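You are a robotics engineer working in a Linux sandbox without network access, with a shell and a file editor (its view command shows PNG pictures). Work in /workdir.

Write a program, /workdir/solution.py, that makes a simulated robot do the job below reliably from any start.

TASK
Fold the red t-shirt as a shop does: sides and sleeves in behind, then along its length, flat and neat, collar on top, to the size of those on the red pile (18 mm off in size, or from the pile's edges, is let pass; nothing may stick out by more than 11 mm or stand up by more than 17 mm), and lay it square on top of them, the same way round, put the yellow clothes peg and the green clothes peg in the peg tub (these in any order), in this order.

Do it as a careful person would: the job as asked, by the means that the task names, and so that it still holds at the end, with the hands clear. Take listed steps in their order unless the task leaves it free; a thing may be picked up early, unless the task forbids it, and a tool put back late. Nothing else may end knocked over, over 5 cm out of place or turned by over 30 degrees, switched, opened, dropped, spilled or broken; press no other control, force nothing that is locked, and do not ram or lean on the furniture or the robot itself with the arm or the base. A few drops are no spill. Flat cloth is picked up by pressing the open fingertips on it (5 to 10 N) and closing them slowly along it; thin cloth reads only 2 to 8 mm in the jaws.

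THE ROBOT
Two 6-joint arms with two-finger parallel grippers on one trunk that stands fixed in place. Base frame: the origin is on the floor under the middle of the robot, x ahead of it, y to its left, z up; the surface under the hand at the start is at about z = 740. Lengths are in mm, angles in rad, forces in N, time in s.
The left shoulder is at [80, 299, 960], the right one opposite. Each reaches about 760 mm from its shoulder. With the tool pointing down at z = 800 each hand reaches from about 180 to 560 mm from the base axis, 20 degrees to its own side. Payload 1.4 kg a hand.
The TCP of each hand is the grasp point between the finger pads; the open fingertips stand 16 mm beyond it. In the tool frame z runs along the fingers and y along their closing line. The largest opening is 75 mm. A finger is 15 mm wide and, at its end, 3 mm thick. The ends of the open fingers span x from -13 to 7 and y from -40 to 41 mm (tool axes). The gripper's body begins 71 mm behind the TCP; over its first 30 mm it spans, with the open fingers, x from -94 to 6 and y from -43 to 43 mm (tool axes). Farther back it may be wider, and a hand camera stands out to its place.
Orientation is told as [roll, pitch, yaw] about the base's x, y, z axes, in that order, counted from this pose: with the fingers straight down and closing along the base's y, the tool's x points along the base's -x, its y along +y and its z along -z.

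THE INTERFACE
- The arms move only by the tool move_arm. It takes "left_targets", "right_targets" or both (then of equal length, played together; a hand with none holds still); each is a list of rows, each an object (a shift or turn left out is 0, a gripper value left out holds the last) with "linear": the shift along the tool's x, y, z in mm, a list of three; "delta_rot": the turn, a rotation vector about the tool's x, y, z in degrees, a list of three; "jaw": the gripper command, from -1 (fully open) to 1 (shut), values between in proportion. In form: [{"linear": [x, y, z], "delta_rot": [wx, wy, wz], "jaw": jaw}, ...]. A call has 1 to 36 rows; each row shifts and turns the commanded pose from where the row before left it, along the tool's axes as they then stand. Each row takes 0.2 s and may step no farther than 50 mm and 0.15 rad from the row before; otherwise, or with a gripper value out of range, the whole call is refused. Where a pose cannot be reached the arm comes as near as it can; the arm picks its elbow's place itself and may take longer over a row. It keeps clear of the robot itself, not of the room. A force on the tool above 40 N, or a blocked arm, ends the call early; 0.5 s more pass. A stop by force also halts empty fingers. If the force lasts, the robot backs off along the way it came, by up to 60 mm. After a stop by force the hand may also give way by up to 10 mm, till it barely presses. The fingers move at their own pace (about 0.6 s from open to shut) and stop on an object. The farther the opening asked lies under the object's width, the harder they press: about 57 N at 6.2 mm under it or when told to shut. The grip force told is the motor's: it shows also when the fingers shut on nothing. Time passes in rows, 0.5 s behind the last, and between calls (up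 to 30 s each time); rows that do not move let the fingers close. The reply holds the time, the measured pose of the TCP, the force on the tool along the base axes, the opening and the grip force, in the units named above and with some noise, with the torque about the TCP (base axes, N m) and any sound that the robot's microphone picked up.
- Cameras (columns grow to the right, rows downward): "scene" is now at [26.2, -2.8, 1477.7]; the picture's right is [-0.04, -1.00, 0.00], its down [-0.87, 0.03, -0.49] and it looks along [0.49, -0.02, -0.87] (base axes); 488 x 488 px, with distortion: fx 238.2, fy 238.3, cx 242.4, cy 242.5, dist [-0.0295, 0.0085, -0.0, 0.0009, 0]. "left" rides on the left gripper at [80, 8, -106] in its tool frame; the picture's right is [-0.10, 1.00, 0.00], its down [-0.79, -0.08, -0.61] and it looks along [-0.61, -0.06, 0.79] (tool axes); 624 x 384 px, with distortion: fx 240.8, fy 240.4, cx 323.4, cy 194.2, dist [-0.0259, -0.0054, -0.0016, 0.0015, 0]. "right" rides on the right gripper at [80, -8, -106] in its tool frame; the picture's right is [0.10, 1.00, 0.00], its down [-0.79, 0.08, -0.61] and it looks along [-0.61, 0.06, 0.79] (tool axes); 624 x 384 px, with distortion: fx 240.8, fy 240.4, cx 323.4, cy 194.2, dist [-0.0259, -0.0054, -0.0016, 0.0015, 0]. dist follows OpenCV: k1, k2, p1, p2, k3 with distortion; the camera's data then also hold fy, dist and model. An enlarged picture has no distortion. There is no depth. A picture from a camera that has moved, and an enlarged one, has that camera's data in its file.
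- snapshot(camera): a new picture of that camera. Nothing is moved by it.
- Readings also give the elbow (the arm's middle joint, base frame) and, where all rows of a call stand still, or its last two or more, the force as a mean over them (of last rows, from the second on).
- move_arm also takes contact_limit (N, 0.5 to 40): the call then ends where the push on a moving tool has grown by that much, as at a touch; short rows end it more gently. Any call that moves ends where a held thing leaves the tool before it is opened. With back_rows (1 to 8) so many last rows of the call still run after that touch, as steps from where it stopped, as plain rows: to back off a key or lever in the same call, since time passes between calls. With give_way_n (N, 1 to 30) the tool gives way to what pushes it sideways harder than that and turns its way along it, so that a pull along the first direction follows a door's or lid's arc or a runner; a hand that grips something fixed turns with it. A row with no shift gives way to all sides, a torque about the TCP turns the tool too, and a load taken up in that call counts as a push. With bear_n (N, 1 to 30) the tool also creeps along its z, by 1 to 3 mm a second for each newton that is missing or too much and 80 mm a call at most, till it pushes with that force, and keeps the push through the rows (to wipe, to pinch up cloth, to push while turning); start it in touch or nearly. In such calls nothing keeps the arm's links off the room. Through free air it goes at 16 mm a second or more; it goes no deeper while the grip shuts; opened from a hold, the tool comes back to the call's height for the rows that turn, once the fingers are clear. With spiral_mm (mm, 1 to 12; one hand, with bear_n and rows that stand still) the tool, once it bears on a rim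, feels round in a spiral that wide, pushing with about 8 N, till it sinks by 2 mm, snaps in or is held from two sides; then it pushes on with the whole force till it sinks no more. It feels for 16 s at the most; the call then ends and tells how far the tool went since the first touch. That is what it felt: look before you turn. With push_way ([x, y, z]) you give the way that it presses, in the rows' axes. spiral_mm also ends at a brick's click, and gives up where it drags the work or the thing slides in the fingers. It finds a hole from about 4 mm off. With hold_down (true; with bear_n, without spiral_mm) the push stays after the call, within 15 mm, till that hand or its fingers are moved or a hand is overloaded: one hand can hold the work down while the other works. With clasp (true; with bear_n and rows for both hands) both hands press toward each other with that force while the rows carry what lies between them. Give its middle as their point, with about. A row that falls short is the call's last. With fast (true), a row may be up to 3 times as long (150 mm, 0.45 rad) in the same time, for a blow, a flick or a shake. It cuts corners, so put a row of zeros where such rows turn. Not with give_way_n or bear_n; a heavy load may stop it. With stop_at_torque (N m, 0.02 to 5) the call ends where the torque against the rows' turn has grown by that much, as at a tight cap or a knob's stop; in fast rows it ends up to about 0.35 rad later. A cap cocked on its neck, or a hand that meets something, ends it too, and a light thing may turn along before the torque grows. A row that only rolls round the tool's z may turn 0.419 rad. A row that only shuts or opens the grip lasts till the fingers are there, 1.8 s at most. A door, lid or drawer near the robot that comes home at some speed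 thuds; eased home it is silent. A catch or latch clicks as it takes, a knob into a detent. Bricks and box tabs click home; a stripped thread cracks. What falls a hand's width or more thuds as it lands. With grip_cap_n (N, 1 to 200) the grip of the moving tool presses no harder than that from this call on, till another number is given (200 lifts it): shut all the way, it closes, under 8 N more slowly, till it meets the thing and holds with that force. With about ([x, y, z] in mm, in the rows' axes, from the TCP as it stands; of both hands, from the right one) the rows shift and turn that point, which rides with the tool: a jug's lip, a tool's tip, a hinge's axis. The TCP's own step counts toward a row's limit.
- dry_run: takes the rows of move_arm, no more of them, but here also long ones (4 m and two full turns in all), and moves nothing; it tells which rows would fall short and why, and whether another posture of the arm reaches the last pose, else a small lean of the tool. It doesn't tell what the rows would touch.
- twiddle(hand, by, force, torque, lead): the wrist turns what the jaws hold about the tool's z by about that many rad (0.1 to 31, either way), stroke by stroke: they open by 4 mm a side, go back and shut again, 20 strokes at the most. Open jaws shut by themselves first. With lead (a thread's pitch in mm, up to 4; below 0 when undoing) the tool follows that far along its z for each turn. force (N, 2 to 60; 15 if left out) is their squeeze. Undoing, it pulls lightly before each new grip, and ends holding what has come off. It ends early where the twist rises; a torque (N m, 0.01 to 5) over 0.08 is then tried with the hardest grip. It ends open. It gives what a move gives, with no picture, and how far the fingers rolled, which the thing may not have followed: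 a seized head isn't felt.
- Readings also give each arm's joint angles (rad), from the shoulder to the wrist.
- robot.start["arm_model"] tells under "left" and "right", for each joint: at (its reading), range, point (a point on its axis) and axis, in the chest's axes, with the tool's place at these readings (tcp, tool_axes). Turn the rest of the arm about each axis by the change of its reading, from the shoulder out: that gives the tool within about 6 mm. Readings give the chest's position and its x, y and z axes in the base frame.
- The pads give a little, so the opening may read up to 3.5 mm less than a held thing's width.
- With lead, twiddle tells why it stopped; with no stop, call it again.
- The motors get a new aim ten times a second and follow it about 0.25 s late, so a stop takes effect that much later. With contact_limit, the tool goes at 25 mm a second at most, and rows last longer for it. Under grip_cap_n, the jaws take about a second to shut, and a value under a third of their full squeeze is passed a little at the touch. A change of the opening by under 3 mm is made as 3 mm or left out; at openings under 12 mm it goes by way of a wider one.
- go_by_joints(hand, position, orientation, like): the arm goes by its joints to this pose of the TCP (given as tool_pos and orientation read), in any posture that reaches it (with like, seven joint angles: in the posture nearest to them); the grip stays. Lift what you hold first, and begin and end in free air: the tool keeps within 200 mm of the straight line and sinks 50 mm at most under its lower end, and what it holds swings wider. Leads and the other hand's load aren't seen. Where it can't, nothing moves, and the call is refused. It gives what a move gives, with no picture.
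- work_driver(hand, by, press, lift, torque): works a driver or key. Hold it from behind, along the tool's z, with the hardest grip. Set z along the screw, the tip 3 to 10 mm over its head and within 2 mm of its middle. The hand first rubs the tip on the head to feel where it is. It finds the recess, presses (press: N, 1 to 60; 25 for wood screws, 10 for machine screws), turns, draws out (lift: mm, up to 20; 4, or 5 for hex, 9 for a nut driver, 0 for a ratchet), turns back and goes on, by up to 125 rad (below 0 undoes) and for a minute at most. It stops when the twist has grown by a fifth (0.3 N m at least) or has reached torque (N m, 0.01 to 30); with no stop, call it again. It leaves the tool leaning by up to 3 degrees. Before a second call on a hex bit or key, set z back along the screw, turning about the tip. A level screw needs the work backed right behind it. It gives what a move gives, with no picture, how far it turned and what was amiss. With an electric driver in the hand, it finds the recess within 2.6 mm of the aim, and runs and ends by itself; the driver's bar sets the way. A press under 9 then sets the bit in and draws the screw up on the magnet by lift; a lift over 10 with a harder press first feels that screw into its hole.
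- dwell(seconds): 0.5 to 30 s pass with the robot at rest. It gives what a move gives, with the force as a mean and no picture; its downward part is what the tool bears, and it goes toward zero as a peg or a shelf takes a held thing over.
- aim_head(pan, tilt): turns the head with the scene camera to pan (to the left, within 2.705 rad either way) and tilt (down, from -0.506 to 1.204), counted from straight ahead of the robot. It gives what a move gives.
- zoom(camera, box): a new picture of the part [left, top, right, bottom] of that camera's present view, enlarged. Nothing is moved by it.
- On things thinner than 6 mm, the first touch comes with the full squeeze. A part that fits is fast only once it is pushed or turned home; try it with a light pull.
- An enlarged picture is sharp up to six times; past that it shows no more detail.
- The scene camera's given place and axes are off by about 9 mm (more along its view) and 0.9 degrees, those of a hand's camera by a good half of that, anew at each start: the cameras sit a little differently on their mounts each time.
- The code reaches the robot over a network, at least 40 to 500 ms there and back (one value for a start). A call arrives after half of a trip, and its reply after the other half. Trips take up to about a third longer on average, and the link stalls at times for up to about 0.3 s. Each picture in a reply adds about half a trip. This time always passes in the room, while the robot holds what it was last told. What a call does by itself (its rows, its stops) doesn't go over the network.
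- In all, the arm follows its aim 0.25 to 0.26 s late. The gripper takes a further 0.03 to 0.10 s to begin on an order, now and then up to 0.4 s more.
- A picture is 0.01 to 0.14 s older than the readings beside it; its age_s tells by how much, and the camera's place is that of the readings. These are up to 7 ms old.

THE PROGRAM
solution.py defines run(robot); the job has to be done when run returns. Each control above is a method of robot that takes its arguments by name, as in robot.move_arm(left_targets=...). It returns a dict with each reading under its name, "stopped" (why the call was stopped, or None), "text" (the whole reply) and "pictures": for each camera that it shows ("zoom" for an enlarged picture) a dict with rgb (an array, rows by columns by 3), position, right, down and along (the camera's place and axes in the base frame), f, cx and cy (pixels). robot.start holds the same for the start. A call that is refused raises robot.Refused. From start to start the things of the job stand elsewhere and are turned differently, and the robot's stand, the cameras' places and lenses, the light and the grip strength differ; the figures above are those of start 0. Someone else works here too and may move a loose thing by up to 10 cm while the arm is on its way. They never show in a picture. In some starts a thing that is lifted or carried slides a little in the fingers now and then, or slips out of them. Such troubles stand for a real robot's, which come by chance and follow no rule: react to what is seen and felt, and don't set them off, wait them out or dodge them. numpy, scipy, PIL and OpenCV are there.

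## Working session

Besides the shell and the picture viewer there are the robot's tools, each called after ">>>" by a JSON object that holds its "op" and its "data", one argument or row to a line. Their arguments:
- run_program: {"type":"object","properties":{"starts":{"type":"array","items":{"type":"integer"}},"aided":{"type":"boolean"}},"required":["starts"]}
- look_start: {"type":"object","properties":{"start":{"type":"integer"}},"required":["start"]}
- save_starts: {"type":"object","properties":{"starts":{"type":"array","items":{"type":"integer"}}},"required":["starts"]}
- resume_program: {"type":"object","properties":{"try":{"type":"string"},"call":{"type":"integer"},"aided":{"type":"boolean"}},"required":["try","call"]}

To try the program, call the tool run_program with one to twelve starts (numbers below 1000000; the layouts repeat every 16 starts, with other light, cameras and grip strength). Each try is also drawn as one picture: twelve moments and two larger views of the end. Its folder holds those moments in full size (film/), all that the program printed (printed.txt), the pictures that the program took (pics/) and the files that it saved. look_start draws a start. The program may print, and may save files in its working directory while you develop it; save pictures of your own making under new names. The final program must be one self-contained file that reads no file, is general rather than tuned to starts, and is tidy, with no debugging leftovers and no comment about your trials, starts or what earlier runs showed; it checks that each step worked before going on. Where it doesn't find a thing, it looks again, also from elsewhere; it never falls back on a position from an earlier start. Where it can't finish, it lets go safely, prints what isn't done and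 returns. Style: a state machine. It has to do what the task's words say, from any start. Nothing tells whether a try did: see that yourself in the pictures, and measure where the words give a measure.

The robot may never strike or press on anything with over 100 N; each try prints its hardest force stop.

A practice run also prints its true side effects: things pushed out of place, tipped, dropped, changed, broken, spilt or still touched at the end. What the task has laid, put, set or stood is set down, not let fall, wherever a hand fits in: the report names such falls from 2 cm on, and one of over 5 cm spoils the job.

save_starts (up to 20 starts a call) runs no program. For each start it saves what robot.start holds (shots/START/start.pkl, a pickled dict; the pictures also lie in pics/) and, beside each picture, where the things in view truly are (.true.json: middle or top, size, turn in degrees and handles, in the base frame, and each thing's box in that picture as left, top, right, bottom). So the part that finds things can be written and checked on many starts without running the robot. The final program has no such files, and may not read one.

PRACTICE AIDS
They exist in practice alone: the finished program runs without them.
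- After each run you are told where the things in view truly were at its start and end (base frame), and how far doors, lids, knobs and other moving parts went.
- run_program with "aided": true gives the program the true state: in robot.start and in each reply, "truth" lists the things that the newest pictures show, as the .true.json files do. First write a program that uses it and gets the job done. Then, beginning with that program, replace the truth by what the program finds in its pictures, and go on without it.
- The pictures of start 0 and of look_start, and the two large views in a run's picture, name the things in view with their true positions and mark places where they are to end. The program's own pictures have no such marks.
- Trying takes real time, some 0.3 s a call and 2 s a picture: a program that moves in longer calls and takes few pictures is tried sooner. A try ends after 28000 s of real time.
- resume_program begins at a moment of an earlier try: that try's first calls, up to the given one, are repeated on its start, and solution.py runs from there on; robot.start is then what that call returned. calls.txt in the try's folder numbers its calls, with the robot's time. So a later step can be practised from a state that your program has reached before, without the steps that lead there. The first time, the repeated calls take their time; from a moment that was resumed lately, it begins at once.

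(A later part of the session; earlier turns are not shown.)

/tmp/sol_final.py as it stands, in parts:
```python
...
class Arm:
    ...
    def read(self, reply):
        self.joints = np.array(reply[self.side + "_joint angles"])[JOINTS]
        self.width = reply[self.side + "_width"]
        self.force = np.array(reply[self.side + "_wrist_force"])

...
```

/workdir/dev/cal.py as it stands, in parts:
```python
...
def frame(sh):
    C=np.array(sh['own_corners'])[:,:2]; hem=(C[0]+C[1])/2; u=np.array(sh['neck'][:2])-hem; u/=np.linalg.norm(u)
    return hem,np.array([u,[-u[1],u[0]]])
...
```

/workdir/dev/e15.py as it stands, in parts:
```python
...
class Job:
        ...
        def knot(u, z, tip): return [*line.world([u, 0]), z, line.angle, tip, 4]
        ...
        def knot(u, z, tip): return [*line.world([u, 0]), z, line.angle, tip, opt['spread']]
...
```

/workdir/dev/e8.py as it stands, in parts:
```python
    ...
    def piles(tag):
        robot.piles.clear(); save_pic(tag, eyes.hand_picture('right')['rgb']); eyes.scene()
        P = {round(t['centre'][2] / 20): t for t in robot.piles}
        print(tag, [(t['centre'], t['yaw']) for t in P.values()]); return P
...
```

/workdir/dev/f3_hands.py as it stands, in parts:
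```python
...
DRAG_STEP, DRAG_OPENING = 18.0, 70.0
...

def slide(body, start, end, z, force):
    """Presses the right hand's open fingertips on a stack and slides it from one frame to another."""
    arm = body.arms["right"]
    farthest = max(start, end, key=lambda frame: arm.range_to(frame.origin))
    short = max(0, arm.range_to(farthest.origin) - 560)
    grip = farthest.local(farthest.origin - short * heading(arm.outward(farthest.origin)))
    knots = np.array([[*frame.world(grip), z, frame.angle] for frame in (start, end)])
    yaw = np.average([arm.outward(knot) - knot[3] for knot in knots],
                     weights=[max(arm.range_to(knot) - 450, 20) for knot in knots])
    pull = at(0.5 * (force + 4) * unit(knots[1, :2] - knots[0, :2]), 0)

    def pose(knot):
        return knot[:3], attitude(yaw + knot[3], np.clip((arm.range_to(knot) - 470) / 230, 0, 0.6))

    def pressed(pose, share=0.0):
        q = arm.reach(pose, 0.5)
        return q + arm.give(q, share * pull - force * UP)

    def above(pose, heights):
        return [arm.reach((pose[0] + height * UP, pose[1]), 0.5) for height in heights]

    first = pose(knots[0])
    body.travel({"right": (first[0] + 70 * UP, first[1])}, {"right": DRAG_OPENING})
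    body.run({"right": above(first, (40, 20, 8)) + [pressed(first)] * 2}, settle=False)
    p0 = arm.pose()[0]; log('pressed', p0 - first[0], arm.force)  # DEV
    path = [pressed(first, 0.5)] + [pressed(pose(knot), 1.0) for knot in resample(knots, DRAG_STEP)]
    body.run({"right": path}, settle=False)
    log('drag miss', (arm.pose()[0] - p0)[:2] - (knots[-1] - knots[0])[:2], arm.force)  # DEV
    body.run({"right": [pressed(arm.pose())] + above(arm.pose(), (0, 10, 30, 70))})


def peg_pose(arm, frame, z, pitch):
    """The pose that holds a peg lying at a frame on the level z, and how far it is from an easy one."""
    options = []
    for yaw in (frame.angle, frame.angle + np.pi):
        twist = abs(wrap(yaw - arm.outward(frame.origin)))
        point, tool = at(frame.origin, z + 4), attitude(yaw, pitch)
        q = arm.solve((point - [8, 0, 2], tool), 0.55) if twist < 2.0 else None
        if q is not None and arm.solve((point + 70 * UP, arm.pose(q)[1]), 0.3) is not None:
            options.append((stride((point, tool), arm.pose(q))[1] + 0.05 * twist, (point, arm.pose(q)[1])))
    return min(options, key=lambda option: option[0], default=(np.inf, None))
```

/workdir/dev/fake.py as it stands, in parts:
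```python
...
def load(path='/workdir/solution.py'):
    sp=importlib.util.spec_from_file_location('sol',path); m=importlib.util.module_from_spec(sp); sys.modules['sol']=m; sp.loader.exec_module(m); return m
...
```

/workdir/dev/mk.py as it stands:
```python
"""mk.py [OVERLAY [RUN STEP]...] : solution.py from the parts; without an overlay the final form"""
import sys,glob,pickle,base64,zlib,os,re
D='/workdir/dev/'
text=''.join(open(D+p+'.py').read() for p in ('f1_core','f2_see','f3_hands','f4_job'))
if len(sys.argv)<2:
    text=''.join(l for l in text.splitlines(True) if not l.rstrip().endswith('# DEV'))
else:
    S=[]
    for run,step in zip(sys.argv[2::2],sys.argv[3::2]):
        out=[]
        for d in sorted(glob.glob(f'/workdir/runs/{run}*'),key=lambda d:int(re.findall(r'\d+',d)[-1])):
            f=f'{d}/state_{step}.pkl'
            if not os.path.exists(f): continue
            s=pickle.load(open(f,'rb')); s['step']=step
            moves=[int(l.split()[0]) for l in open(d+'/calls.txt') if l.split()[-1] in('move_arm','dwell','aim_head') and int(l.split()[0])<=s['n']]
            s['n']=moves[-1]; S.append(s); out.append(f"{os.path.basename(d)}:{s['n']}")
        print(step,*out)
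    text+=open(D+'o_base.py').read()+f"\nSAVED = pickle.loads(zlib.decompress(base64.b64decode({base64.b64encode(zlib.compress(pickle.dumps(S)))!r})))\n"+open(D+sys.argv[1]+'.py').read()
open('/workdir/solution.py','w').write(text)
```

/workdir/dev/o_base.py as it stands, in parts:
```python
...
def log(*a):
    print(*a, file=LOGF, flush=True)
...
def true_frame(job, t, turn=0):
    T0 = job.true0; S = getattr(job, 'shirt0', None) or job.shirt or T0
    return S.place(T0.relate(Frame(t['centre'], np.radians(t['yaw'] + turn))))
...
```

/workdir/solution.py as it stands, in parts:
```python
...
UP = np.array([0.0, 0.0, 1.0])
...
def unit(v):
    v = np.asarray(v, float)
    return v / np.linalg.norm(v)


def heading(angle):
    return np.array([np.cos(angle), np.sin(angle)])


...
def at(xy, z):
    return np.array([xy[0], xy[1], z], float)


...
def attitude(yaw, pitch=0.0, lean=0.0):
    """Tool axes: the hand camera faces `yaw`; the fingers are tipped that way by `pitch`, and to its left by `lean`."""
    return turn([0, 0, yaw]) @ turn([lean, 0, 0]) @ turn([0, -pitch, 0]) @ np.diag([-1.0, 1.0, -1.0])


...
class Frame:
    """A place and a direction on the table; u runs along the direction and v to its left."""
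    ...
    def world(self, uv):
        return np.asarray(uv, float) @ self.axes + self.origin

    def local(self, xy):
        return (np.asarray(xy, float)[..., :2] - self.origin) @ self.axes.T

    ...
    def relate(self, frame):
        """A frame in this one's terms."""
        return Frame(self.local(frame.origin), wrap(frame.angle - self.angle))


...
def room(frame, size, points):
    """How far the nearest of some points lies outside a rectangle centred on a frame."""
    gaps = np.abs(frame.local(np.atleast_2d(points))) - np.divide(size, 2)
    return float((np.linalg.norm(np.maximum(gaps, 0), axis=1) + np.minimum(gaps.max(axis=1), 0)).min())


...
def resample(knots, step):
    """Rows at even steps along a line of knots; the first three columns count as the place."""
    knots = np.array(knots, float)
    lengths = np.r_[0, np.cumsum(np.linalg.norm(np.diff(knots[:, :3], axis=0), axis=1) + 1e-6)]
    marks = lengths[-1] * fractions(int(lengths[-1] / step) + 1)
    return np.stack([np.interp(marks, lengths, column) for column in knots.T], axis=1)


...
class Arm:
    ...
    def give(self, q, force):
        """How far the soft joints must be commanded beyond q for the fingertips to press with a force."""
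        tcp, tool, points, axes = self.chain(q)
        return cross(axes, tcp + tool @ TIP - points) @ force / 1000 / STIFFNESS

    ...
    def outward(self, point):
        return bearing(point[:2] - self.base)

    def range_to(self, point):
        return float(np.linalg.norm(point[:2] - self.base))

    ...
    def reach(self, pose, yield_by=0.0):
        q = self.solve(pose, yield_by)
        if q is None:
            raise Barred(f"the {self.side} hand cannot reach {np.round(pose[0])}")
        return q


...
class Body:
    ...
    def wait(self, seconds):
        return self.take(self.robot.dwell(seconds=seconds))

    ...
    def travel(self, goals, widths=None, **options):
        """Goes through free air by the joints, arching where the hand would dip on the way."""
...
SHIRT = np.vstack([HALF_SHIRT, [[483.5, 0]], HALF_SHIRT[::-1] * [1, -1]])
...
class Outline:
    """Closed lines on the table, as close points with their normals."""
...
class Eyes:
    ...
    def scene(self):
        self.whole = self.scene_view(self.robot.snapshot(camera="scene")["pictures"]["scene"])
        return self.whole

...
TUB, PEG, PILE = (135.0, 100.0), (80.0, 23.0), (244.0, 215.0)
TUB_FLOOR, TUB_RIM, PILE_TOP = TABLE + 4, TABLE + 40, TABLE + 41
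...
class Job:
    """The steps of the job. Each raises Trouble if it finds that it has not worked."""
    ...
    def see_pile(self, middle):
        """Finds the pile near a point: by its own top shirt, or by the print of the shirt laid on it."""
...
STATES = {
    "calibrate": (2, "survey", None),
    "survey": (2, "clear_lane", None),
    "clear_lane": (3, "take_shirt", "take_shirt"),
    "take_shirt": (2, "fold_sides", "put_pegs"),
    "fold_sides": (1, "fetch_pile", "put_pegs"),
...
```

```bash
cd /workdir; for d in runs/029_start*; do echo "== $d"; grep -E "^(room|pressed|drag miss|DRAG)" $d/log.txt | cut -c1-150; done
```

```text
== runs/029_start16
room 60
pressed [-6.4  4.7 -3.4] [-0.6  1.   6.2]
drag miss [-7.6 10.4] [-0.4 -3.6  9.3]
DRAG 9 18 70 d 60 slip [  2.5 -10.   -1. ] off [-8.6  3.9] -1.5
pressed [-7.9  4.  -2.5] [-1.4  2.   7. ]
drag miss [ 13.5 -20.2] [-0.9  3.5  7. ]
DRAG 9 18 70 d 60 slip [-0.  1.  1.] off [ 15.6 -16.2] -0.9
pressed [-5.9  3.1 -6.4] [ 1.   0.6 13.1]
drag miss [-28.5  31.2] [ 1.8 -3.5 12.7]
DRAG 15 18 70 d 60 slip [0.4 1.  0. ] off [-31.6  25.6] 0.8
pressed [-4.8  1.6 -4.9] [ 0.8  2.1 14.1]
drag miss [ 28.7 -32. ] [-3.9  5.9 10.8]
DRAG 15 18 70 d 60 slip [-0.7 -0.   0. ] off [ 32.2 -28.7] -0.3
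pressed [-5.9  5.4 -4.2] [-1.3  1.8  6.7]
drag miss [-25.1  20.7] [ 1.3 -4.2  7. ]
DRAG 9 40 70 d 60 slip [-0.3  0.   0. ] off [-28.9  16.6] 0.9
pressed [-6.2  1.5 -2.4] [-1.   1.1  6.1]
drag miss [ 21.6 -25.7] [-4.7  5.3  6.5]
DRAG 9 40 70 d 60 slip [-0.5  1.9  0. ] off [ 23.  -19.7] -1.3
== runs/029_start17
room 35
== runs/029_start19
room 35
== runs/029_start20
room 95
pressed [-3.8  4.3 -5.2] [ 0.2  0.  14. ]
drag miss [-14.8  43.5] [ 2.7 -5.6 13.9]
DRAG 15 18 70 d 95 slip [  1.8 -12.    1. ] off [-21.3  39.3] -2.0
pressed [-3.1  3.4 -5.9] [ 0.6  0.2 13.9]
drag miss [  7.9 -30.5] [-3.2  7.1  9.5]
DRAG 15 18 70 d 95 slip [-0.4  1.  -1. ] off [ 14.7 -28.7] -0.0
pressed [-3.1  5.6 -2.8] [ 0.5 -0.6  9.4]
drag miss [-6.1 27.2] [ 3.4 -5.5  8.9]
DRAG 9 18 30 d 95 slip [ 1.7 -5.9 -0. ] off [-11.9  25.7] -0.0
pressed [-3.3  3.8 -3. ] [-1.5  1.8  6.6]
drag miss [  1.4 -20.3] [-0.2  2.   7.7]
DRAG 9 18 30 d 95 slip [ 0.5 -1.   0. ] off [ -1. -24.] -0.9
pressed [-0.9  3.1 -2.2] [ 0.7 -1.7 10.5]
drag miss [-9.6 24.8] [ 2.5 -5.5  9.3]
DRAG 9 18 70 d 95 slip [0.5 0.  1. ] off [-6.1 28.8] -1.6
pressed [-3.   3.2 -2.6] [-1.2  1.3  5.7]
drag miss [ -0.7 -17.8] [-2.8  4.8  7.1]
DRAG 9 18 70 d 95 slip [-0.5 -0.  -1. ] off [  5.  -15.4] -0.1
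== runs/029_start21
room 35
== runs/029_start22
room 5
== runs/029_start23
room 50
== runs/029_start24
room 5
== runs/029_start26
room 60
pressed [-2.8 -1.1 -0.7] [ 1.5 -0.4 17.1]
drag miss [-4.4 14.8] [ 1.2 -7.6 15.5]
DRAG 15 18 70 d 60 slip [-10.1 -40.7   1. ] off [-1.2 10.2] -1.8
pressed [-4.  -0.4 -0.4] [-1.7  1.8 16. ]
drag miss [ 25.6 -36.7] [-3.5  8.  13.5]
DRAG 15 18 70 d 60 slip [0.3 4.  1. ] off [ 16.8 -42.5] 0.0
pressed [-3.2  3.8  1.2] [-0.2  0.3 12.1]
drag miss [-9.1 12.3] [ 0.9 -4.5 10.7]
DRAG 9 18 30 d 60 slip [-0.3 -4.  -1. ] off [-4.9 12.7] -1.6
pressed [-4.2  3.   0.6] [-1.1  1.5  9.8]
drag miss [ 20.3 -32.1] [0.7 2.3 8.4]
DRAG 9 18 30 d 60 slip [ 0.2 -0.1  1. ] off [ 14.3 -36.6] -0.5
pressed [-8.4  5.8  1. ] [-1.7  2.5 10.2]
drag miss [-6.2  9.1] [ 0.8 -3.3 10.5]
DRAG 9 18 70 d 60 slip [ 0.3 -6.2  0. ] off [-3.7  7.6] -1.4
pressed [-4.4  0.5 -0. ] [-1.   1.1 10.9]
drag miss [ 18.6 -27.4] [-3.4  6.9  8.1]
DRAG 9 18 70 d 60 slip [ 0.1 -0.1 -0. ] off [ 13.1 -30.9] -0.4
== runs/029_start28
room 10
```

```bash
cd /workdir; for s in 16 20 26; do echo "== $s"; grep -E "seen v.._pile" runs/029_start$s/log.txt | cut -c1-190 | head -5; done; ls runs/029_start26; cat runs/029_start26/printed.txt | tail -30; python3 - <<'E'
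import json,glob
f=sorted(glob.glob('/workdir/shots/0/pics/*scene*.true.json')+glob.glob('/workdir/shots/0/*scene*.true.json'))
print(f)
for t in json.load(open(f[0])) if isinstance(json.load(open(f[0])),list) else json.load(open(f[0])).get('things'): print(t)
E
```

```text
== 16
seen v02_pile scene [ 349.4 -540.7] -3.1 ERR [-0.7  0.4] 0.0 [([363.0, -525.0], -91.0), ([360.0, -534.0], -93.0)]
seen v07_pile scene [ 341.  -476.4] -4.6 ERR [-0.6  0.4] -0.4 [([352.0, -461.0], -92.0), ([351.0, -480.0], -95.0)]
seen v08_pile scene [ 364.  -557.8] -4.0 ERR [-0.5 -0. ] 0.1 [([378.0, -541.0], -92.0), ([377.0, -559.0], -94.0)]
seen v09_pile scene [ 319.2 -453.5] -2.3 ERR [-0.2  0.5] -0.2 [([329.0, -439.0], -90.0), ([329.0, -456.0], -92.0)]
seen v10_pile scene [ 380.  -571.2] -3.4 ERR [-0.   0.2] -0.2 [([394.0, -554.0], -91.0), ([393.0, -571.0], -93.0)]
== 20
seen v02_pile scene [ 356.4 -729.6] -2.5 ERR [ 0.1 -1.5] 0.9 [([370.0, -723.0], -92.0), ([367.0, -733.0], -95.0)]
seen v06_pile scene [ 336.8 -594.4] -4.5 ERR [ 0.4 -0.7] -0.2 [([347.0, -589.0], -93.0), ([345.0, -611.0], -95.0)]
seen v07_pile scene [ 369.8 -758.9] -2.5 ERR [ 0.2 -1.4] 0.9 [([384.0, -752.0], -92.0), ([382.0, -773.0], -95.0)]
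seen v08_pile scene [ 345.6 -608.4] -2.5 ERR [ 0.4 -0.6] -0.1 [([356.0, -603.0], -91.0), ([356.0, -630.0], -94.0)]
seen v09_pile scene None  [([376.0, -740.0], -92.0), ([376.0, -768.0], -95.0)]
== 26
seen v02_pile scene [ 363.5 -645.5] 17.3 ERR [-3.1 -1.4] -0.3 [([340.0, -651.0], -74.0), ([343.0, -652.0], -77.0)]
seen v06_pile scene [ 359.3 -576.1] 15.5 ERR [-3.2 -0.9] -0.0 [([338.0, -582.0], -76.0), ([341.0, -625.0], -78.0)]
seen v07_pile scene [ 392.2 -681.1] 17.4 ERR [-3.4 -1.7] 0.8 [([368.0, -687.0], -75.0), ([371.0, -726.0], -76.0)]
seen v08_pile scene [ 355.  -574.9] 15.7 ERR [-3.4 -0.6] 0.2 [([334.0, -581.0], -76.0), ([337.0, -624.0], -78.0)]
seen v09_pile scene [ 388.1 -676.2] 16.8 ERR [-3.4 -1.7] 0.2 [([364.0, -682.0], -75.0), ([368.0, -725.0], -76.0)]
calls.txt
film
film.png
log.txt
pics
printed.txt
solution.py
state_calibrate.pkl
state_end.pkl
state_put_pegs.pkl
state_survey.pkl
state_test_drags.pkl
trouble_put_pegs.jpg
trouble_put_pegs.pkl
v01_spread_shirt.jpg
v01_spread_shirt.pkl
v02_pile.jpg
v02_pile.pkl
v03_tub.jpg
v03_tub.pkl
v04_green_peg.jpg
v04_green_peg.pkl
v05_yellow_peg.jpg
v05_yellow_peg.pkl
v06_pile.jpg
v06_pile.pkl
v07_pile.jpg
v07_pile.pkl
v08_pile.jpg
v08_pile.pkl
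v09_pile.jpg
v09_pile.pkl
v10_pile.jpg
v10_pile.pkl
v11_pile.jpg
v11_pile.pkl
v12_tub.jpg
v12_tub.pkl
v13_green_peg.jpg
v13_green_peg.pkl
v14_yellow_peg.jpg
v14_yellow_peg.pkl
v15_green_peg.jpg
v15_green_peg.pkl
v16_tub.jpg
v16_tub.pkl
v17_tub.jpg
v17_tub.pkl
v18_green_peg.jpg
v18_green_peg.pkl
v19_yellow_peg.jpg
v19_yellow_peg.pkl
v20_tub.jpg
v20_tub.pkl
v21_green_peg.jpg
v21_green_peg.pkl
v22_yellow_peg.jpg
v22_yellow_peg.pkl
v23_yellow_peg.jpg
v23_yellow_peg.pkl
v24_tub.jpg
v24_tub.pkl
v25_yellow_peg.jpg
v25_yellow_peg.pkl
put_pegs: the yellow peg is not in the fingers
t 311.6 undone ['shirt']
['/workdir/shots/0/pics/000_scene.true.json']
{'name': 'red t-shirt', 'centre': [457.0, -104.0, 742.0], 'corners': [[584.0, -378.0, 742.0], [584.0, 170.0, 742.0], [197.0, 78.0, 742.0], [197.0, -286.0, 743.0]], 'top_z': 748.0, 'own_corners': [[197.0, 78.0, 742.0], [197.0, -286.0, 743.0], [584.0, -378.0, 742.0], [584.0, 170.0, 742.0]], 'lies_open': 1.0, 'neck': [681.0, -104.0, 742.0], 'box': [191, 208, 332, 313]}
{'name': 'yellow clothes peg', 'centre': [304.0, 363.0, 748.0], 'size': [80.0, 23.0, 16.0], 'yaw': 162.0, 'tilt': 0, 'foot_top_z': [740.0, 756.0], 'box': [121, 270, 139, 295]}
{'name': 'tub', 'top': [435.0, 290.0, 744.0], 'size': [123.0, 88.0], 'yaw': -90.0}
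{'name': 'green clothes peg', 'centre': [339.0, 225.0, 748.0], 'size': [80.0, 23.0, 16.0], 'yaw': -67.0, 'tilt': 0, 'foot_top_z': [740.0, 756.0], 'box': [158, 265, 183, 280]}
{'name': 'peg tub', 'centre': [435.0, 290.0, 760.0], 'size': [135.0, 100.0, 40.0], 'yaw': -90.0, 'tilt': 0, 'foot_top_z': [740.0, 780.0], 'box': [132, 230, 176, 260]}
```

```bash
cd /workdir; sed -n '/===== test_drags/,/DRAG 15/p' runs/029_start26/log.txt | cut -c1-200 | head -40; grep -n "folded\|pile" runs/028_start7/log.txt | cut -c1-220 | head -30
```

```text
===== test_drags 88 110.6
room 60
  #90 t=115.5 move_arm 7  r:w75.0 F[-0.1, 0.8, -0.3]  
  #91 t=115.5 snapshot  {'camera': 'right'}   
  #93 t=118.9 move_arm 8  r:w70.0 F[2.2, -2.0, 0.1]  
  #95 t=121.5 move_arm 7  r:w70.0 F[1.5, -0.4, 17.1]  
pressed [-2.8 -1.1 -0.7] [ 1.5 -0.4 17.1]
  #97 t=124.3 move_arm 8  r:w70.4 F[1.2, -7.6, 15.5]  
drag miss [-4.4 14.8] [ 1.2 -7.6 15.5]
  #99 t=127.3 move_arm 9  r:w70.0 F[0.0, -0.4, 0.3]  
  #101 t=129.9 move_arm 7  l:w75.0 F[-0.1, 0.7, -0.1] r:w70.0 F[-0.4, 0.9, -0.5]  
  #102 t=129.9 zoom  {'camera': 'scene', 'box': [286, 176, 429, 320]}   
pile share 0.91
seen v06_pile scene [ 359.3 -576.1] 15.5 ERR [-3.2 -0.9] -0.0 [([338.0, -582.0], -76.0), ([341.0, -625.0], -78.0)]
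  #104 t=132.9 move_arm 6  r:w70.0 F[0.3, -0.8, 0.1]  
  #105 t=132.9 snapshot  {'camera': 'right'}   
DRAG 15 18 70 d 60 slip [-10.1 -40.7   1. ] off [-1.2 10.2] -1.8
60:piles [([347.0, -588.0, 771.0], -102.0), ([343.0, -601.0, 750.0], -105.0)]
104:===== fetch_pile 121
119:piles [([347.0, -332.0, 771.0], -95.0), ([350.0, -371.0, 750.0], -96.0)]
120:pile off [-2.9 -3.9] -7.289459223382282
195:piles [([347.0, -332.0, 771.0], -95.0), ([350.0, -371.0, 750.0], -96.0)]
196:pile moved [0. 0.] 0.0
203:===== return_pile 202
215:piles [([366.0, -586.0, 771.0], -101.0), ([365.0, -627.0, 750.0], -102.0)]
216:pile back [18.2  5.9] 0.9999999999999887 lower [ 25.7 -34.4]
```

```bash
cd /workdir; python3 - <<'E'
import glob,re,ast,numpy as np
for run in ('020','025','027','028'):
  for d in sorted(glob.glob(f'runs/{run}*'),key=lambda d:int(re.findall(r'\d+',d)[-1])):
    out=[]
    try: L=open(d+'/log.txt').read().splitlines()
    except: continue
    for l in L:
        if l.startswith('piles '):
            try: p=ast.literal_eval(l[6:])
            except: continue
            if len(p)<2: continue
            a,b=p
            s=f"top({a[0][0]:.0f},{a[0][1]:.0f},{a[1]:.0f}) rel({b[0][0]-a[0][0]:.0f},{b[0][1]-a[0][1]:.0f},{b[1]-a[1]:.0f})"
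            if not out or out[-1]!=s: out.append(s)
    if out: print(d[5:],' -> '.join(out))
E
python3 - <<'E'
import json,glob
for s in range(16):
  for f in sorted(glob.glob(f'/workdir/shots/{s}/pics/*scene*.true.json')):
    for t in json.load(open(f)):
        if 'fold' in t['name'] or 'pile' in t['name']: print(s,t)
E
```

```text
025_start0 top(363,-525,-91) rel(-3,-9,-2)
025_start1 top(358,-585,-85) rel(2,-5,-3) -> top(327,-397,-84) rel(9,-32,-3) -> top(320,-336,-76) rel(12,-27,-4)
025_start2 top(455,-680,-90) rel(-2,-9,-3)
025_start3 top(403,-647,-89) rel(-2,-8,-2)
025_start4 top(370,-723,-92) rel(-3,-10,-3) -> top(327,-419,-86) rel(10,-26,-1) -> top(324,-366,-77) rel(13,-21,-1) -> top(323,-367,-76) rel(13,-20,-1)
025_start5 top(457,-684,-110) rel(-5,-5,-3) -> top(349,-430,-83) rel(9,-9,-3) -> top(342,-373,-79) rel(9,-5,-3) -> top(327,-360,-85) rel(16,-39,-4)
025_start6 top(436,-666,-89) rel(-2,-8,-2)
025_start7 top(347,-588,-102) rel(-4,-13,-3)
025_start8 top(361,-420,-88) rel(-2,-7,-3) -> top(306,-402,-85) rel(2,-4,-2) -> top(316,-374,-76) rel(3,-1,-2) -> top(366,-416,-80) rel(3,-1,-2)
025_start9 top(362,-474,-77) rel(3,-1,-3)
025_start12 top(593,-609,-102) rel(-4,-13,-2) -> top(355,-419,-85) rel(3,-5,-2) -> top(352,-363,-80) rel(3,-1,-2)
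025_start15 top(383,-491,-86) rel(1,-6,-3)
027_start4 top(346,-369,-94) rel(-4,-33,0)
028_start0 top(363,-525,-91) rel(-3,-9,-2) -> top(352,-319,-83) rel(3,-4,-3) -> top(378,-535,-91) rel(-3,-10,-2)
028_start1 top(358,-585,-85) rel(2,-5,-3) -> top(351,-328,-86) rel(1,-17,-3) -> top(374,-594,-85) rel(3,-16,-2)
028_start2 top(455,-680,-90) rel(-2,-9,-3) -> top(344,-333,-91) rel(-3,-11,-2) -> top(457,-655,-89) rel(-2,-9,-3)
028_start3 top(403,-647,-89) rel(-2,-8,-2) -> top(326,-346,-90) rel(-2,-22,-2) -> top(419,-651,-87) rel(2,-19,-2)
028_start4 top(370,-723,-92) rel(-3,-10,-3) -> top(346,-361,-91) rel(-2,-16,-2) -> top(384,-730,-92) rel(-3,-17,-2)
028_start5 top(457,-684,-110) rel(-5,-5,-3) -> top(326,-364,-100) rel(6,-32,-2) -> top(470,-693,-106) rel(3,-28,-2)
028_start6 top(436,-666,-89) rel(-2,-8,-2) -> top(346,-345,-95) rel(0,-30,1) -> top(445,-686,-87) rel(8,-23,0)
028_start7 top(347,-588,-102) rel(-4,-13,-3) -> top(347,-332,-95) rel(3,-39,-1) -> top(366,-586,-101) rel(-1,-41,-1)
028_start8 top(361,-420,-88) rel(-2,-7,-3) -> top(349,-334,-86) rel(2,-9,-3) -> top(374,-425,-88) rel(-1,-10,-3)
028_start9 top(362,-474,-77) rel(3,-1,-3) -> top(340,-343,-85) rel(2,-10,-2) -> top(380,-477,-78) rel(3,-6,-3)
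028_start12 top(593,-609,-102) rel(-4,-13,-2) -> top(326,-344,-101) rel(9,-23,-2)
028_start15 top(383,-491,-86) rel(1,-6,-3) -> top(353,-321,-87) rel(2,-11,-2) -> top(399,-502,-87) rel(3,-11,-2)Traceback (most recent call last):
  File "<stdin>", line 5, in <module>
TypeError: string indices must be integers, not 'str'
```

```bash
cd /workdir; python3 - <<'E'
import re
s=open('dev/f3_hands.py').read()
old=s[s.index("def slide(body"):s.index("def peg_pose")]
new='''def slide(body, start, end, z, force):
    """Presses the right hand's open fingertips on a stack and slides it from one frame to another.

    The soft arm trails its command under the drag, so the last of the way goes by the readings.
    """
    arm = body.arms["right"]
    farthest = max(start, end, key=lambda frame: arm.range_to(frame.origin))
    short = max(0, arm.range_to(farthest.origin) - 560)
    grip = farthest.local(farthest.origin - short * heading(arm.outward(farthest.origin)))
    knots = np.array([[*frame.world(grip), z, frame.angle] for frame in (start, end)])
    yaw = np.average([arm.outward(knot) - knot[3] for knot in knots],
                     weights=[max(arm.range_to(knot) - 450, 20) for knot in knots])
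    way, pull = unit(knots[1, :2] - knots[0, :2]), 0.0

    def pose(knot):
        return knot[:3], attitude(yaw + knot[3], np.clip((arm.range_to(knot) - 470) / 230, 0, 0.6))

    def pressed(pose, pull=0.0):
        q = arm.reach(pose, 0.5)
        return q + arm.give(q, at(pull * way, -force))

    def above(pose, heights):
        return [arm.reach((pose[0] + height * UP, pose[1]), 0.5) for height in heights]

    first = pose(knots[0])
    body.travel({"right": (first[0] + 70 * UP, first[1])}, {"right": DRAG_OPENING})
    body.run({"right": above(first, (40, 20, 8)) + [pressed(first)] * 2}, settle=False)
    goal, aim = (arm.pose()[0] + knots[1, :3] - knots[0, :3])[:2], knots[1].copy()
    log('pressed', arm.pose()[0] - first[0], arm.force)  # DEV
    hook(body, pressed, pose, knots)  # DEV
    body.run({"right": [pressed(pose(knot)) for knot in resample(knots, DRAG_STEP)]}, settle=False)
    for _ in range(3):
        miss = goal - arm.pose()[0][:2]
        log('drag miss', miss, arm.force)  # DEV
        if miss @ way < 3:
            break
        before, aim = aim, aim + np.r_[miss * min(1, 25 / np.linalg.norm(miss)), 0, 0]
        body.run({"right": [pressed(pose(knot)) for knot in resample([before, aim], 8)]}, settle=False)
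    log('drag end', goal - arm.pose()[0][:2], arm.force)  # DEV
    body.run({"right": [pressed(arm.pose())] + above(arm.pose(), (0, 10, 30, 70))})


'''
s=s.replace(old,new)
open('dev/f3_hands.py','w').write(s)
b=open('dev/o_base.py').read()
b+="def hook(*a): pass\n"
open('dev/o_base.py','w').write(b)
E
cat > dev/o_dry.py <<'E'

# cloth-free: drags
def rel(job):
    R = job.body.robot
    job.eyes.scene()
    a, b = (true_frame(job, R.piles[k], 90) for k in (True, False))
    return np.r_[a.origin, b.origin - a.origin]
MODE = [None]
def hook(body, pressed, pose, knots):
    job = JOB[0]; arm = job.right; mode = MODE[0]; MODE[0] = None
    if mode is None: return
    log('HOOK', mode, rel(job))
    way = np.r_[unit(knots[1, :2] - knots[0, :2]), 0, 0]
    if mode == 'steps':
        for d in (6, 12, 18, 24, 30, 36):
            body.run({'right': [pressed(pose(knots[0] + (d - k) * way)) for k in (3, 0)]}, settle=False)
            log('HOOK step', d, rel(job), 'hand', arm.pose()[0], arm.force)
        knots[0] += 36 * way
    if mode == 'dwell':
        body.wait(2.0)
    if mode == 'back':
        for d in (-12, -24, 0):
            body.run({'right': [pressed(pose(knots[0] + d * way))] * 2}, settle=False)
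            log('HOOK step', d, rel(job), 'hand', arm.pose()[0], arm.force)
def test_drags(job):
    R = job.body.robot; home = job.home
    outline = Outline([job.shirt.world(SHIRT)]).points
    d = max([d for d in range(0, 200, 5) if room(Frame(home.origin + [0, d], home.angle), PILE, outline) > 12] + [0]); log('room', d)
    if d < 45: return
    MODE[0] = ['steps', 'dwell', 'back'][int(abs(R.start['pictures']['scene']['position'][0]) * 10) % 3]
    log('MODE', MODE[0], 'layout', job.lay)
    s0 = rel(job)
    for force in (9, 9):
        for goal in (Frame(home.origin + [0, d], home.angle), home):
            slide(job.body, job.pile, goal, PILE_TOP, force); job.see_pile(goal.origin); s1 = rel(job); e = goal.relate(job.pile)
            log('DRAG', force, 'd', d, 'slip', (s1 - s0)[2:], 'off', e.origin, round(np.degrees(e.angle), 1)); s0 = s1
def survey(job):
    job.see_pile(job.shirt.world([170, -400])); job.home = job.pile
def setup(job):
    Job.test_drags = test_drags; Job.survey = survey
    STATES.update(survey=(2, 'test_drags', None), test_drags=(1, None, None))
E
python3 dev/mk.py o_dry; python3 -c "import ast;ast.parse(open('solution.py').read())"
```

```text
(no output)
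```

>>> {"op": "run_program", "data": {
  "starts": [4,20,36,10,26,42,7,23,39,0,16,5],
  "aided": true
}}

```text
start 4: the program ran to its end; ended at 160 s after 167 calls; force stops 0; side effects: none; picture: runs/030_start4/film.png
truly, at the start (base frame, mm): red t-shirt middle [494.0, -295.0, 742.0], its own corners (two of the hem, then the upper outer ends) [[234.0, -113.0, 742.0], [234.0, -477.0, 743.0], [621.0, -569.0, 743.0], [621.0, -21.0, 743.0]], the middle of its top edge [718.0, -295.0, 742.0], 100% lying open; yellow clothes peg middle [322.0, 144.0, 748.0], turned -77.0 degrees; tub top [485.0, 90.0, 744.0], turned -90.0 degrees; green clothes peg middle [310.0, 54.0, 748.0], turned -146.0 degrees; peg tub middle [485.0, 90.0, 760.0], turned -90.0 degrees
truly, at the end (base frame, mm): red t-shirt middle [494.0, -295.0, 742.0], its own corners (two of the hem, then the upper outer ends) [[234.0, -113.0, 742.0], [234.0, -477.0, 743.0], [621.0, -569.0, 743.0], [621.0, -21.0, 743.0]], the middle of its top edge [718.0, -295.0, 742.0], 100% lying open; yellow clothes peg middle [322.0, 144.0, 748.0], turned -77.0 degrees; tub top [485.0, 90.0, 744.0], turned -90.0 degrees; green clothes peg middle [310.0, 54.0, 748.0], turned -146.0 degrees; folded red t-shirt middle [370.0, -731.0, 771.0], turned -95.0 degrees; folded red t-shirt middle [366.0, -747.0, 750.0], turned -99.0 degrees; peg tub middle [485.0, 90.0, 760.0], turned -90.0 degrees
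t 160.2 undone ['shirt', 'green', 'yellow']

start 20: the program ran to its end; ended at 176 s after 167 calls; force stops 0; side effects: none; picture: runs/030_start20/film.png
truly, at the start (base frame, mm): red t-shirt middle [494.0, -295.0, 742.0], its own corners (two of the hem, then the upper outer ends) [[234.0, -113.0, 742.0], [234.0, -477.0, 743.0], [621.0, -569.0, 743.0], [621.0, -21.0, 743.0]], the middle of its top edge [718.0, -295.0, 742.0], 100% lying open; yellow clothes peg middle [322.0, 144.0, 748.0], turned -77.0 degrees; tub top [485.0, 90.0, 744.0], turned -90.0 degrees; green clothes peg middle [310.0, 54.0, 748.0], turned -146.0 degrees; peg tub middle [485.0, 90.0, 760.0], turned -90.0 degrees
truly, at the end (base frame, mm): red t-shirt middle [494.0, -295.0, 742.0], its own corners (two of the hem, then the upper outer ends) [[234.0, -113.0, 742.0], [234.0, -477.0, 743.0], [621.0, -569.0, 743.0], [621.0, -21.0, 743.0]], the middle of its top edge [718.0, -295.0, 742.0], 100% lying open; yellow clothes peg middle [322.0, 144.0, 748.0], turned -77.0 degrees; tub top [485.0, 90.0, 744.0], turned -90.0 degrees; green clothes peg middle [310.0, 54.0, 748.0], turned -146.0 degrees; folded red t-shirt middle [375.0, -741.0, 771.0], turned -93.0 degrees; peg tub middle [485.0, 90.0, 760.0], turned -90.0 degrees; folded red t-shirt middle [371.0, -760.0, 750.0], turned -96.0 degrees
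t 176.2 undone ['shirt', 'green', 'yellow']

start 36: the program ran to its end; ended at 180 s after 173 calls; force stops 0; side effects: none; picture: runs/030_start36/film.png
truly, at the start (base frame, mm): red t-shirt middle [494.0, -295.0, 742.0], its own corners (two of the hem, then the upper outer ends) [[234.0, -113.0, 742.0], [234.0, -477.0, 743.0], [621.0, -569.0, 743.0], [621.0, -21.0, 743.0]], the middle of its top edge [718.0, -295.0, 742.0], 100% lying open; yellow clothes peg middle [322.0, 144.0, 748.0], turned -77.0 degrees; tub top [485.0, 90.0, 744.0], turned -90.0 degrees; green clothes peg middle [310.0, 54.0, 748.0], turned -146.0 degrees; peg tub middle [485.0, 90.0, 760.0], turned -90.0 degrees
truly, at the end (base frame, mm): red t-shirt middle [494.0, -295.0, 742.0], its own corners (two of the hem, then the upper outer ends) [[234.0, -113.0, 742.0], [234.0, -477.0, 743.0], [621.0, -569.0, 743.0], [621.0, -21.0, 743.0]], the middle of its top edge [718.0, -295.0, 742.0], 100% lying open; yellow clothes peg middle [322.0, 144.0, 748.0], turned -77.0 degrees; tub top [485.0, 90.0, 744.0], turned -90.0 degrees; green clothes peg middle [310.0, 54.0, 748.0], turned -146.0 degrees; folded red t-shirt middle [363.0, -696.0, 771.0], turned -92.0 degrees; folded red t-shirt middle [361.0, -712.0, 750.0], turned -95.0 degrees; peg tub middle [485.0, 90.0, 760.0], turned -90.0 degrees
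t 179.5 undone ['shirt', 'green', 'yellow']

start 10: the program ran to its end; ended at 177 s after 178 calls; force stops 0; side effects: none; picture: runs/030_start10/film.png
truly, at the start (base frame, mm): red t-shirt middle [444.0, -245.0, 742.0], its own corners (two of the hem, then the upper outer ends) [[184.0, -63.0, 742.0], [184.0, -427.0, 743.0], [571.0, -520.0, 743.0], [571.0, 29.0, 743.0]], the middle of its top edge [668.0, -245.0, 742.0], 100% lying open; yellow clothes peg middle [241.0, 176.0, 748.0], turned 33.0 degrees; tub top [435.0, 140.0, 744.0], turned -90.0 degrees; green clothes peg middle [301.0, 75.0, 748.0], turned -15.0 degrees; peg tub middle [435.0, 140.0, 760.0], turned -90.0 degrees
truly, at the end (base frame, mm): red t-shirt middle [444.0, -245.0, 742.0], its own corners (two of the hem, then the upper outer ends) [[184.0, -63.0, 742.0], [184.0, -427.0, 743.0], [571.0, -520.0, 743.0], [571.0, 29.0, 743.0]], the middle of its top edge [668.0, -245.0, 742.0], 100% lying open; yellow clothes peg middle [241.0, 176.0, 748.0], turned 33.0 degrees; tub top [435.0, 140.0, 744.0], turned -90.0 degrees; green clothes peg middle [301.0, 75.0, 748.0], turned -15.0 degrees; folded red t-shirt middle [341.0, -647.0, 771.0], turned -74.0 degrees; peg tub middle [435.0, 140.0, 760.0], turned -90.0 degrees; folded red t-shirt middle [342.0, -650.0, 750.0], turned -77.0 degrees
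t 176.8 undone ['shirt', 'green', 'yellow']

start 26: the program ran to its end; ended at 197 s after 163 calls; force stops 0; side effects: none; picture: runs/030_start26/film.png
truly, at the start (base frame, mm): red t-shirt middle [444.0, -245.0, 742.0], its own corners (two of the hem, then the upper outer ends) [[184.0, -63.0, 742.0], [184.0, -427.0, 743.0], [571.0, -520.0, 743.0], [571.0, 29.0, 743.0]], the middle of its top edge [668.0, -245.0, 742.0], 100% lying open; yellow clothes peg middle [241.0, 176.0, 748.0], turned 33.0 degrees; tub top [435.0, 140.0, 744.0], turned -90.0 degrees; green clothes peg middle [301.0, 75.0, 748.0], turned -15.0 degrees; peg tub middle [435.0, 140.0, 760.0], turned -90.0 degrees
truly, at the end (base frame, mm): red t-shirt middle [444.0, -245.0, 742.0], its own corners (two of the hem, then the upper outer ends) [[184.0, -63.0, 742.0], [184.0, -427.0, 743.0], [571.0, -520.0, 743.0], [571.0, 29.0, 743.0]], the middle of its top edge [668.0, -245.0, 742.0], 100% lying open; yellow clothes peg middle [241.0, 176.0, 748.0], turned 33.0 degrees; tub top [435.0, 140.0, 744.0], turned -90.0 degrees; green clothes peg middle [301.0, 75.0, 748.0], turned -15.0 degrees; folded red t-shirt middle [341.0, -647.0, 771.0], turned -73.0 degrees; peg tub middle [435.0, 140.0, 760.0], turned -90.0 degrees; folded red t-shirt middle [340.0, -658.0, 750.0], turned -76.0 degrees
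t 197.2 undone ['shirt', 'green', 'yellow']

start 42: the program ran to its end; ended at 171 s after 163 calls; force stops 0; side effects: none; picture: runs/030_start42/film.png
truly, at the start (base frame, mm): red t-shirt middle [444.0, -245.0, 742.0], its own corners (two of the hem, then the upper outer ends) [[184.0, -63.0, 742.0], [184.0, -427.0, 743.0], [571.0, -520.0, 743.0], [571.0, 29.0, 743.0]], the middle of its top edge [668.0, -245.0, 742.0], 100% lying open; yellow clothes peg middle [241.0, 176.0, 748.0], turned 33.0 degrees; tub top [435.0, 140.0, 744.0], turned -90.0 degrees; green clothes peg middle [301.0, 75.0, 748.0], turned -15.0 degrees; peg tub middle [435.0, 140.0, 760.0], turned -90.0 degrees
truly, at the end (base frame, mm): red t-shirt middle [444.0, -245.0, 742.0], its own corners (two of the hem, then the upper outer ends) [[184.0, -63.0, 742.0], [184.0, -427.0, 743.0], [571.0, -520.0, 743.0], [571.0, 29.0, 743.0]], the middle of its top edge [668.0, -245.0, 742.0], 100% lying open; yellow clothes peg middle [241.0, 176.0, 748.0], turned 33.0 degrees; tub top [435.0, 140.0, 744.0], turned -90.0 degrees; green clothes peg middle [301.0, 75.0, 748.0], turned -15.0 degrees; folded red t-shirt middle [341.0, -644.0, 771.0], turned -73.0 degrees; peg tub middle [435.0, 140.0, 760.0], turned -90.0 degrees; folded red t-shirt middle [343.0, -647.0, 750.0], turned -76.0 degrees
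t 171.0 undone ['shirt', 'green', 'yellow']

start 7: the program ran to its end; ended at 176 s after 176 calls; force stops 0; side effects: none; picture: runs/030_start7/film.png
truly, at the start (base frame, mm): red t-shirt middle [459.0, -194.0, 742.0], its own corners (two of the hem, then the upper outer ends) [[196.0, -17.0, 742.0], [203.0, -382.0, 743.0], [591.0, -466.0, 743.0], [580.0, 83.0, 742.0]], the middle of its top edge [683.0, -189.0, 742.0], 100% lying open; yellow clothes peg middle [282.0, 242.0, 748.0], turned 173.0 degrees; tub top [435.0, 190.0, 744.0], turned -90.0 degrees; green clothes peg middle [350.0, 44.0, 748.0], turned -141.0 degrees; peg tub middle [435.0, 190.0, 760.0], turned -90.0 degrees
truly, at the end (base frame, mm): red t-shirt middle [459.0, -194.0, 742.0], its own corners (two of the hem, then the upper outer ends) [[196.0, -17.0, 742.0], [203.0, -382.0, 743.0], [591.0, -466.0, 743.0], [580.0, 83.0, 742.0]], the middle of its top edge [683.0, -189.0, 742.0], 100% lying open; yellow clothes peg middle [282.0, 242.0, 748.0], turned 173.0 degrees; tub top [435.0, 190.0, 744.0], turned -90.0 degrees; green clothes peg middle [350.0, 44.0, 748.0], turned -141.0 degrees; folded red t-shirt middle [346.0, -581.0, 771.0], turned -101.0 degrees; folded red t-shirt middle [342.0, -593.0, 750.0], turned -104.0 degrees; peg tub middle [435.0, 190.0, 760.0], turned -90.0 degrees
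t 175.6 undone ['shirt', 'green', 'yellow']

start 23: the program ran to its end; ended at 204 s after 171 calls; force stops 0; side effects: none; picture: runs/030_start23/film.png
truly, at the start (base frame, mm): red t-shirt middle [459.0, -194.0, 742.0], its own corners (two of the hem, then the upper outer ends) [[196.0, -17.0, 742.0], [203.0, -382.0, 743.0], [591.0, -466.0, 743.0], [580.0, 83.0, 742.0]], the middle of its top edge [683.0, -189.0, 742.0], 100% lying open; yellow clothes peg middle [282.0, 242.0, 748.0], turned 173.0 degrees; tub top [435.0, 190.0, 744.0], turned -90.0 degrees; green clothes peg middle [350.0, 44.0, 748.0], turned -141.0 degrees; peg tub middle [435.0, 190.0, 760.0], turned -90.0 degrees
truly, at the end (base frame, mm): red t-shirt middle [459.0, -194.0, 742.0], its own corners (two of the hem, then the upper outer ends) [[196.0, -17.0, 742.0], [203.0, -382.0, 743.0], [591.0, -466.0, 743.0], [580.0, 83.0, 742.0]], the middle of its top edge [683.0, -189.0, 742.0], 100% lying open; yellow clothes peg middle [282.0, 242.0, 748.0], turned 173.0 degrees; tub top [435.0, 190.0, 744.0], turned -90.0 degrees; green clothes peg middle [350.0, 44.0, 748.0], turned -141.0 degrees; folded red t-shirt middle [344.0, -581.0, 771.0], turned -101.0 degrees; folded red t-shirt middle [340.0, -594.0, 750.0], turned -104.0 degrees; peg tub middle [435.0, 190.0, 760.0], turned -90.0 degrees
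t 204.3 undone ['shirt', 'green', 'yellow']

start 39: the program ran to its end; ended at 151 s after 161 calls; force stops 0; side effects: none; picture: runs/030_start39/film.png
truly, at the start (base frame, mm): red t-shirt middle [459.0, -194.0, 742.0], its own corners (two of the hem, then the upper outer ends) [[196.0, -17.0, 742.0], [203.0, -382.0, 743.0], [591.0, -466.0, 743.0], [580.0, 83.0, 742.0]], the middle of its top edge [683.0, -189.0, 742.0], 100% lying open; yellow clothes peg middle [282.0, 242.0, 748.0], turned 173.0 degrees; tub top [435.0, 190.0, 744.0], turned -90.0 degrees; green clothes peg middle [350.0, 44.0, 748.0], turned -141.0 degrees; peg tub middle [435.0, 190.0, 760.0], turned -90.0 degrees
truly, at the end (base frame, mm): red t-shirt middle [459.0, -194.0, 742.0], its own corners (two of the hem, then the upper outer ends) [[196.0, -17.0, 742.0], [203.0, -382.0, 743.0], [591.0, -466.0, 743.0], [580.0, 83.0, 742.0]], the middle of its top edge [683.0, -189.0, 742.0], 100% lying open; yellow clothes peg middle [282.0, 242.0, 748.0], turned 173.0 degrees; tub top [435.0, 190.0, 744.0], turned -90.0 degrees; green clothes peg middle [350.0, 44.0, 748.0], turned -141.0 degrees; folded red t-shirt middle [345.0, -583.0, 771.0], turned -102.0 degrees; folded red t-shirt middle [340.0, -600.0, 750.0], turned -105.0 degrees; peg tub middle [435.0, 190.0, 760.0], turned -90.0 degrees
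t 150.5 undone ['shirt', 'green', 'yellow']

start 0: the program ran to its end; ended at 149 s after 155 calls; force stops 0; side effects: none; picture: runs/030_start0/film.png
truly, at the start (base frame, mm): red t-shirt middle [457.0, -104.0, 742.0], its own corners (two of the hem, then the upper outer ends) [[197.0, 78.0, 742.0], [197.0, -286.0, 743.0], [584.0, -378.0, 742.0], [584.0, 170.0, 742.0]], the middle of its top edge [681.0, -104.0, 742.0], 100% lying open; yellow clothes peg middle [304.0, 363.0, 748.0], turned 162.0 degrees; tub top [435.0, 290.0, 744.0], turned -90.0 degrees; green clothes peg middle [339.0, 225.0, 748.0], turned -67.0 degrees; peg tub middle [435.0, 290.0, 760.0], turned -90.0 degrees
truly, at the end (base frame, mm): red t-shirt middle [457.0, -104.0, 742.0], its own corners (two of the hem, then the upper outer ends) [[197.0, 78.0, 742.0], [197.0, -286.0, 743.0], [584.0, -378.0, 742.0], [584.0, 170.0, 742.0]], the middle of its top edge [681.0, -104.0, 742.0], 100% lying open; yellow clothes peg middle [304.0, 363.0, 748.0], turned 162.0 degrees; tub top [435.0, 290.0, 744.0], turned -90.0 degrees; green clothes peg middle [339.0, 225.0, 748.0], turned -67.0 degrees; folded red t-shirt middle [362.0, -525.0, 771.0], turned -91.0 degrees; folded red t-shirt middle [359.0, -534.0, 750.0], turned -94.0 degrees; peg tub middle [435.0, 290.0, 760.0], turned -90.0 degrees
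t 148.7 undone ['shirt', 'green', 'yellow']

start 16: the program ran to its end; ended at 162 s after 176 calls; force stops 0; side effects: none; picture: runs/030_start16/film.png
truly, at the start (base frame, mm): red t-shirt middle [457.0, -104.0, 742.0], its own corners (two of the hem, then the upper outer ends) [[197.0, 78.0, 742.0], [197.0, -286.0, 743.0], [584.0, -378.0, 742.0], [584.0, 170.0, 742.0]], the middle of its top edge [681.0, -104.0, 742.0], 100% lying open; yellow clothes peg middle [304.0, 363.0, 748.0], turned 162.0 degrees; tub top [435.0, 290.0, 744.0], turned -90.0 degrees; green clothes peg middle [339.0, 225.0, 748.0], turned -67.0 degrees; peg tub middle [435.0, 290.0, 760.0], turned -90.0 degrees
truly, at the end (base frame, mm): red t-shirt middle [457.0, -104.0, 742.0], its own corners (two of the hem, then the upper outer ends) [[197.0, 78.0, 742.0], [197.0, -286.0, 743.0], [584.0, -378.0, 742.0], [584.0, 170.0, 742.0]], the middle of its top edge [681.0, -104.0, 742.0], 100% lying open; yellow clothes peg middle [304.0, 363.0, 748.0], turned 162.0 degrees; tub top [435.0, 290.0, 744.0], turned -90.0 degrees; green clothes peg middle [339.0, 225.0, 748.0], turned -67.0 degrees; folded red t-shirt middle [361.0, -518.0, 771.0], turned -91.0 degrees; folded red t-shirt middle [357.0, -537.0, 750.0], turned -94.0 degrees; peg tub middle [435.0, 290.0, 760.0], turned -90.0 degrees
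t 162.1 undone ['shirt', 'green', 'yellow']

start 5: the program ran to its end; ended at 175 s after 171 calls; force stops 0; side effects: none; picture: runs/030_start5/film.png
truly, at the start (base frame, mm): red t-shirt middle [524.0, -289.0, 742.0], its own corners (two of the hem, then the upper outer ends) [[270.0, -99.0, 742.0], [259.0, -464.0, 743.0], [642.0, -567.0, 743.0], [659.0, -19.0, 742.0]], the middle of its top edge [748.0, -296.0, 742.0], 100% lying open; yellow clothes peg middle [337.0, 168.0, 748.0], turned -113.0 degrees; tub top [535.0, 90.0, 744.0], turned -90.0 degrees; green clothes peg middle [391.0, 12.0, 748.0], turned 108.0 degrees; peg tub middle [535.0, 90.0, 760.0], turned -90.0 degrees
truly, at the end (base frame, mm): red t-shirt middle [524.0, -289.0, 742.0], its own corners (two of the hem, then the upper outer ends) [[270.0, -99.0, 742.0], [259.0, -464.0, 743.0], [642.0, -567.0, 743.0], [659.0, -19.0, 742.0]], the middle of its top edge [748.0, -296.0, 742.0], 100% lying open; yellow clothes peg middle [337.0, 168.0, 748.0], turned -113.0 degrees; tub top [535.0, 90.0, 744.0], turned -90.0 degrees; green clothes peg middle [391.0, 12.0, 748.0], turned 108.0 degrees; folded red t-shirt middle [464.0, -701.0, 771.0], turned -110.0 degrees; peg tub middle [535.0, 90.0, 760.0], turned -90.0 degrees; folded red t-shirt middle [462.0, -711.0, 750.0], turned -113.0 degrees
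t 174.8 undone ['shirt', 'green', 'yellow']
```

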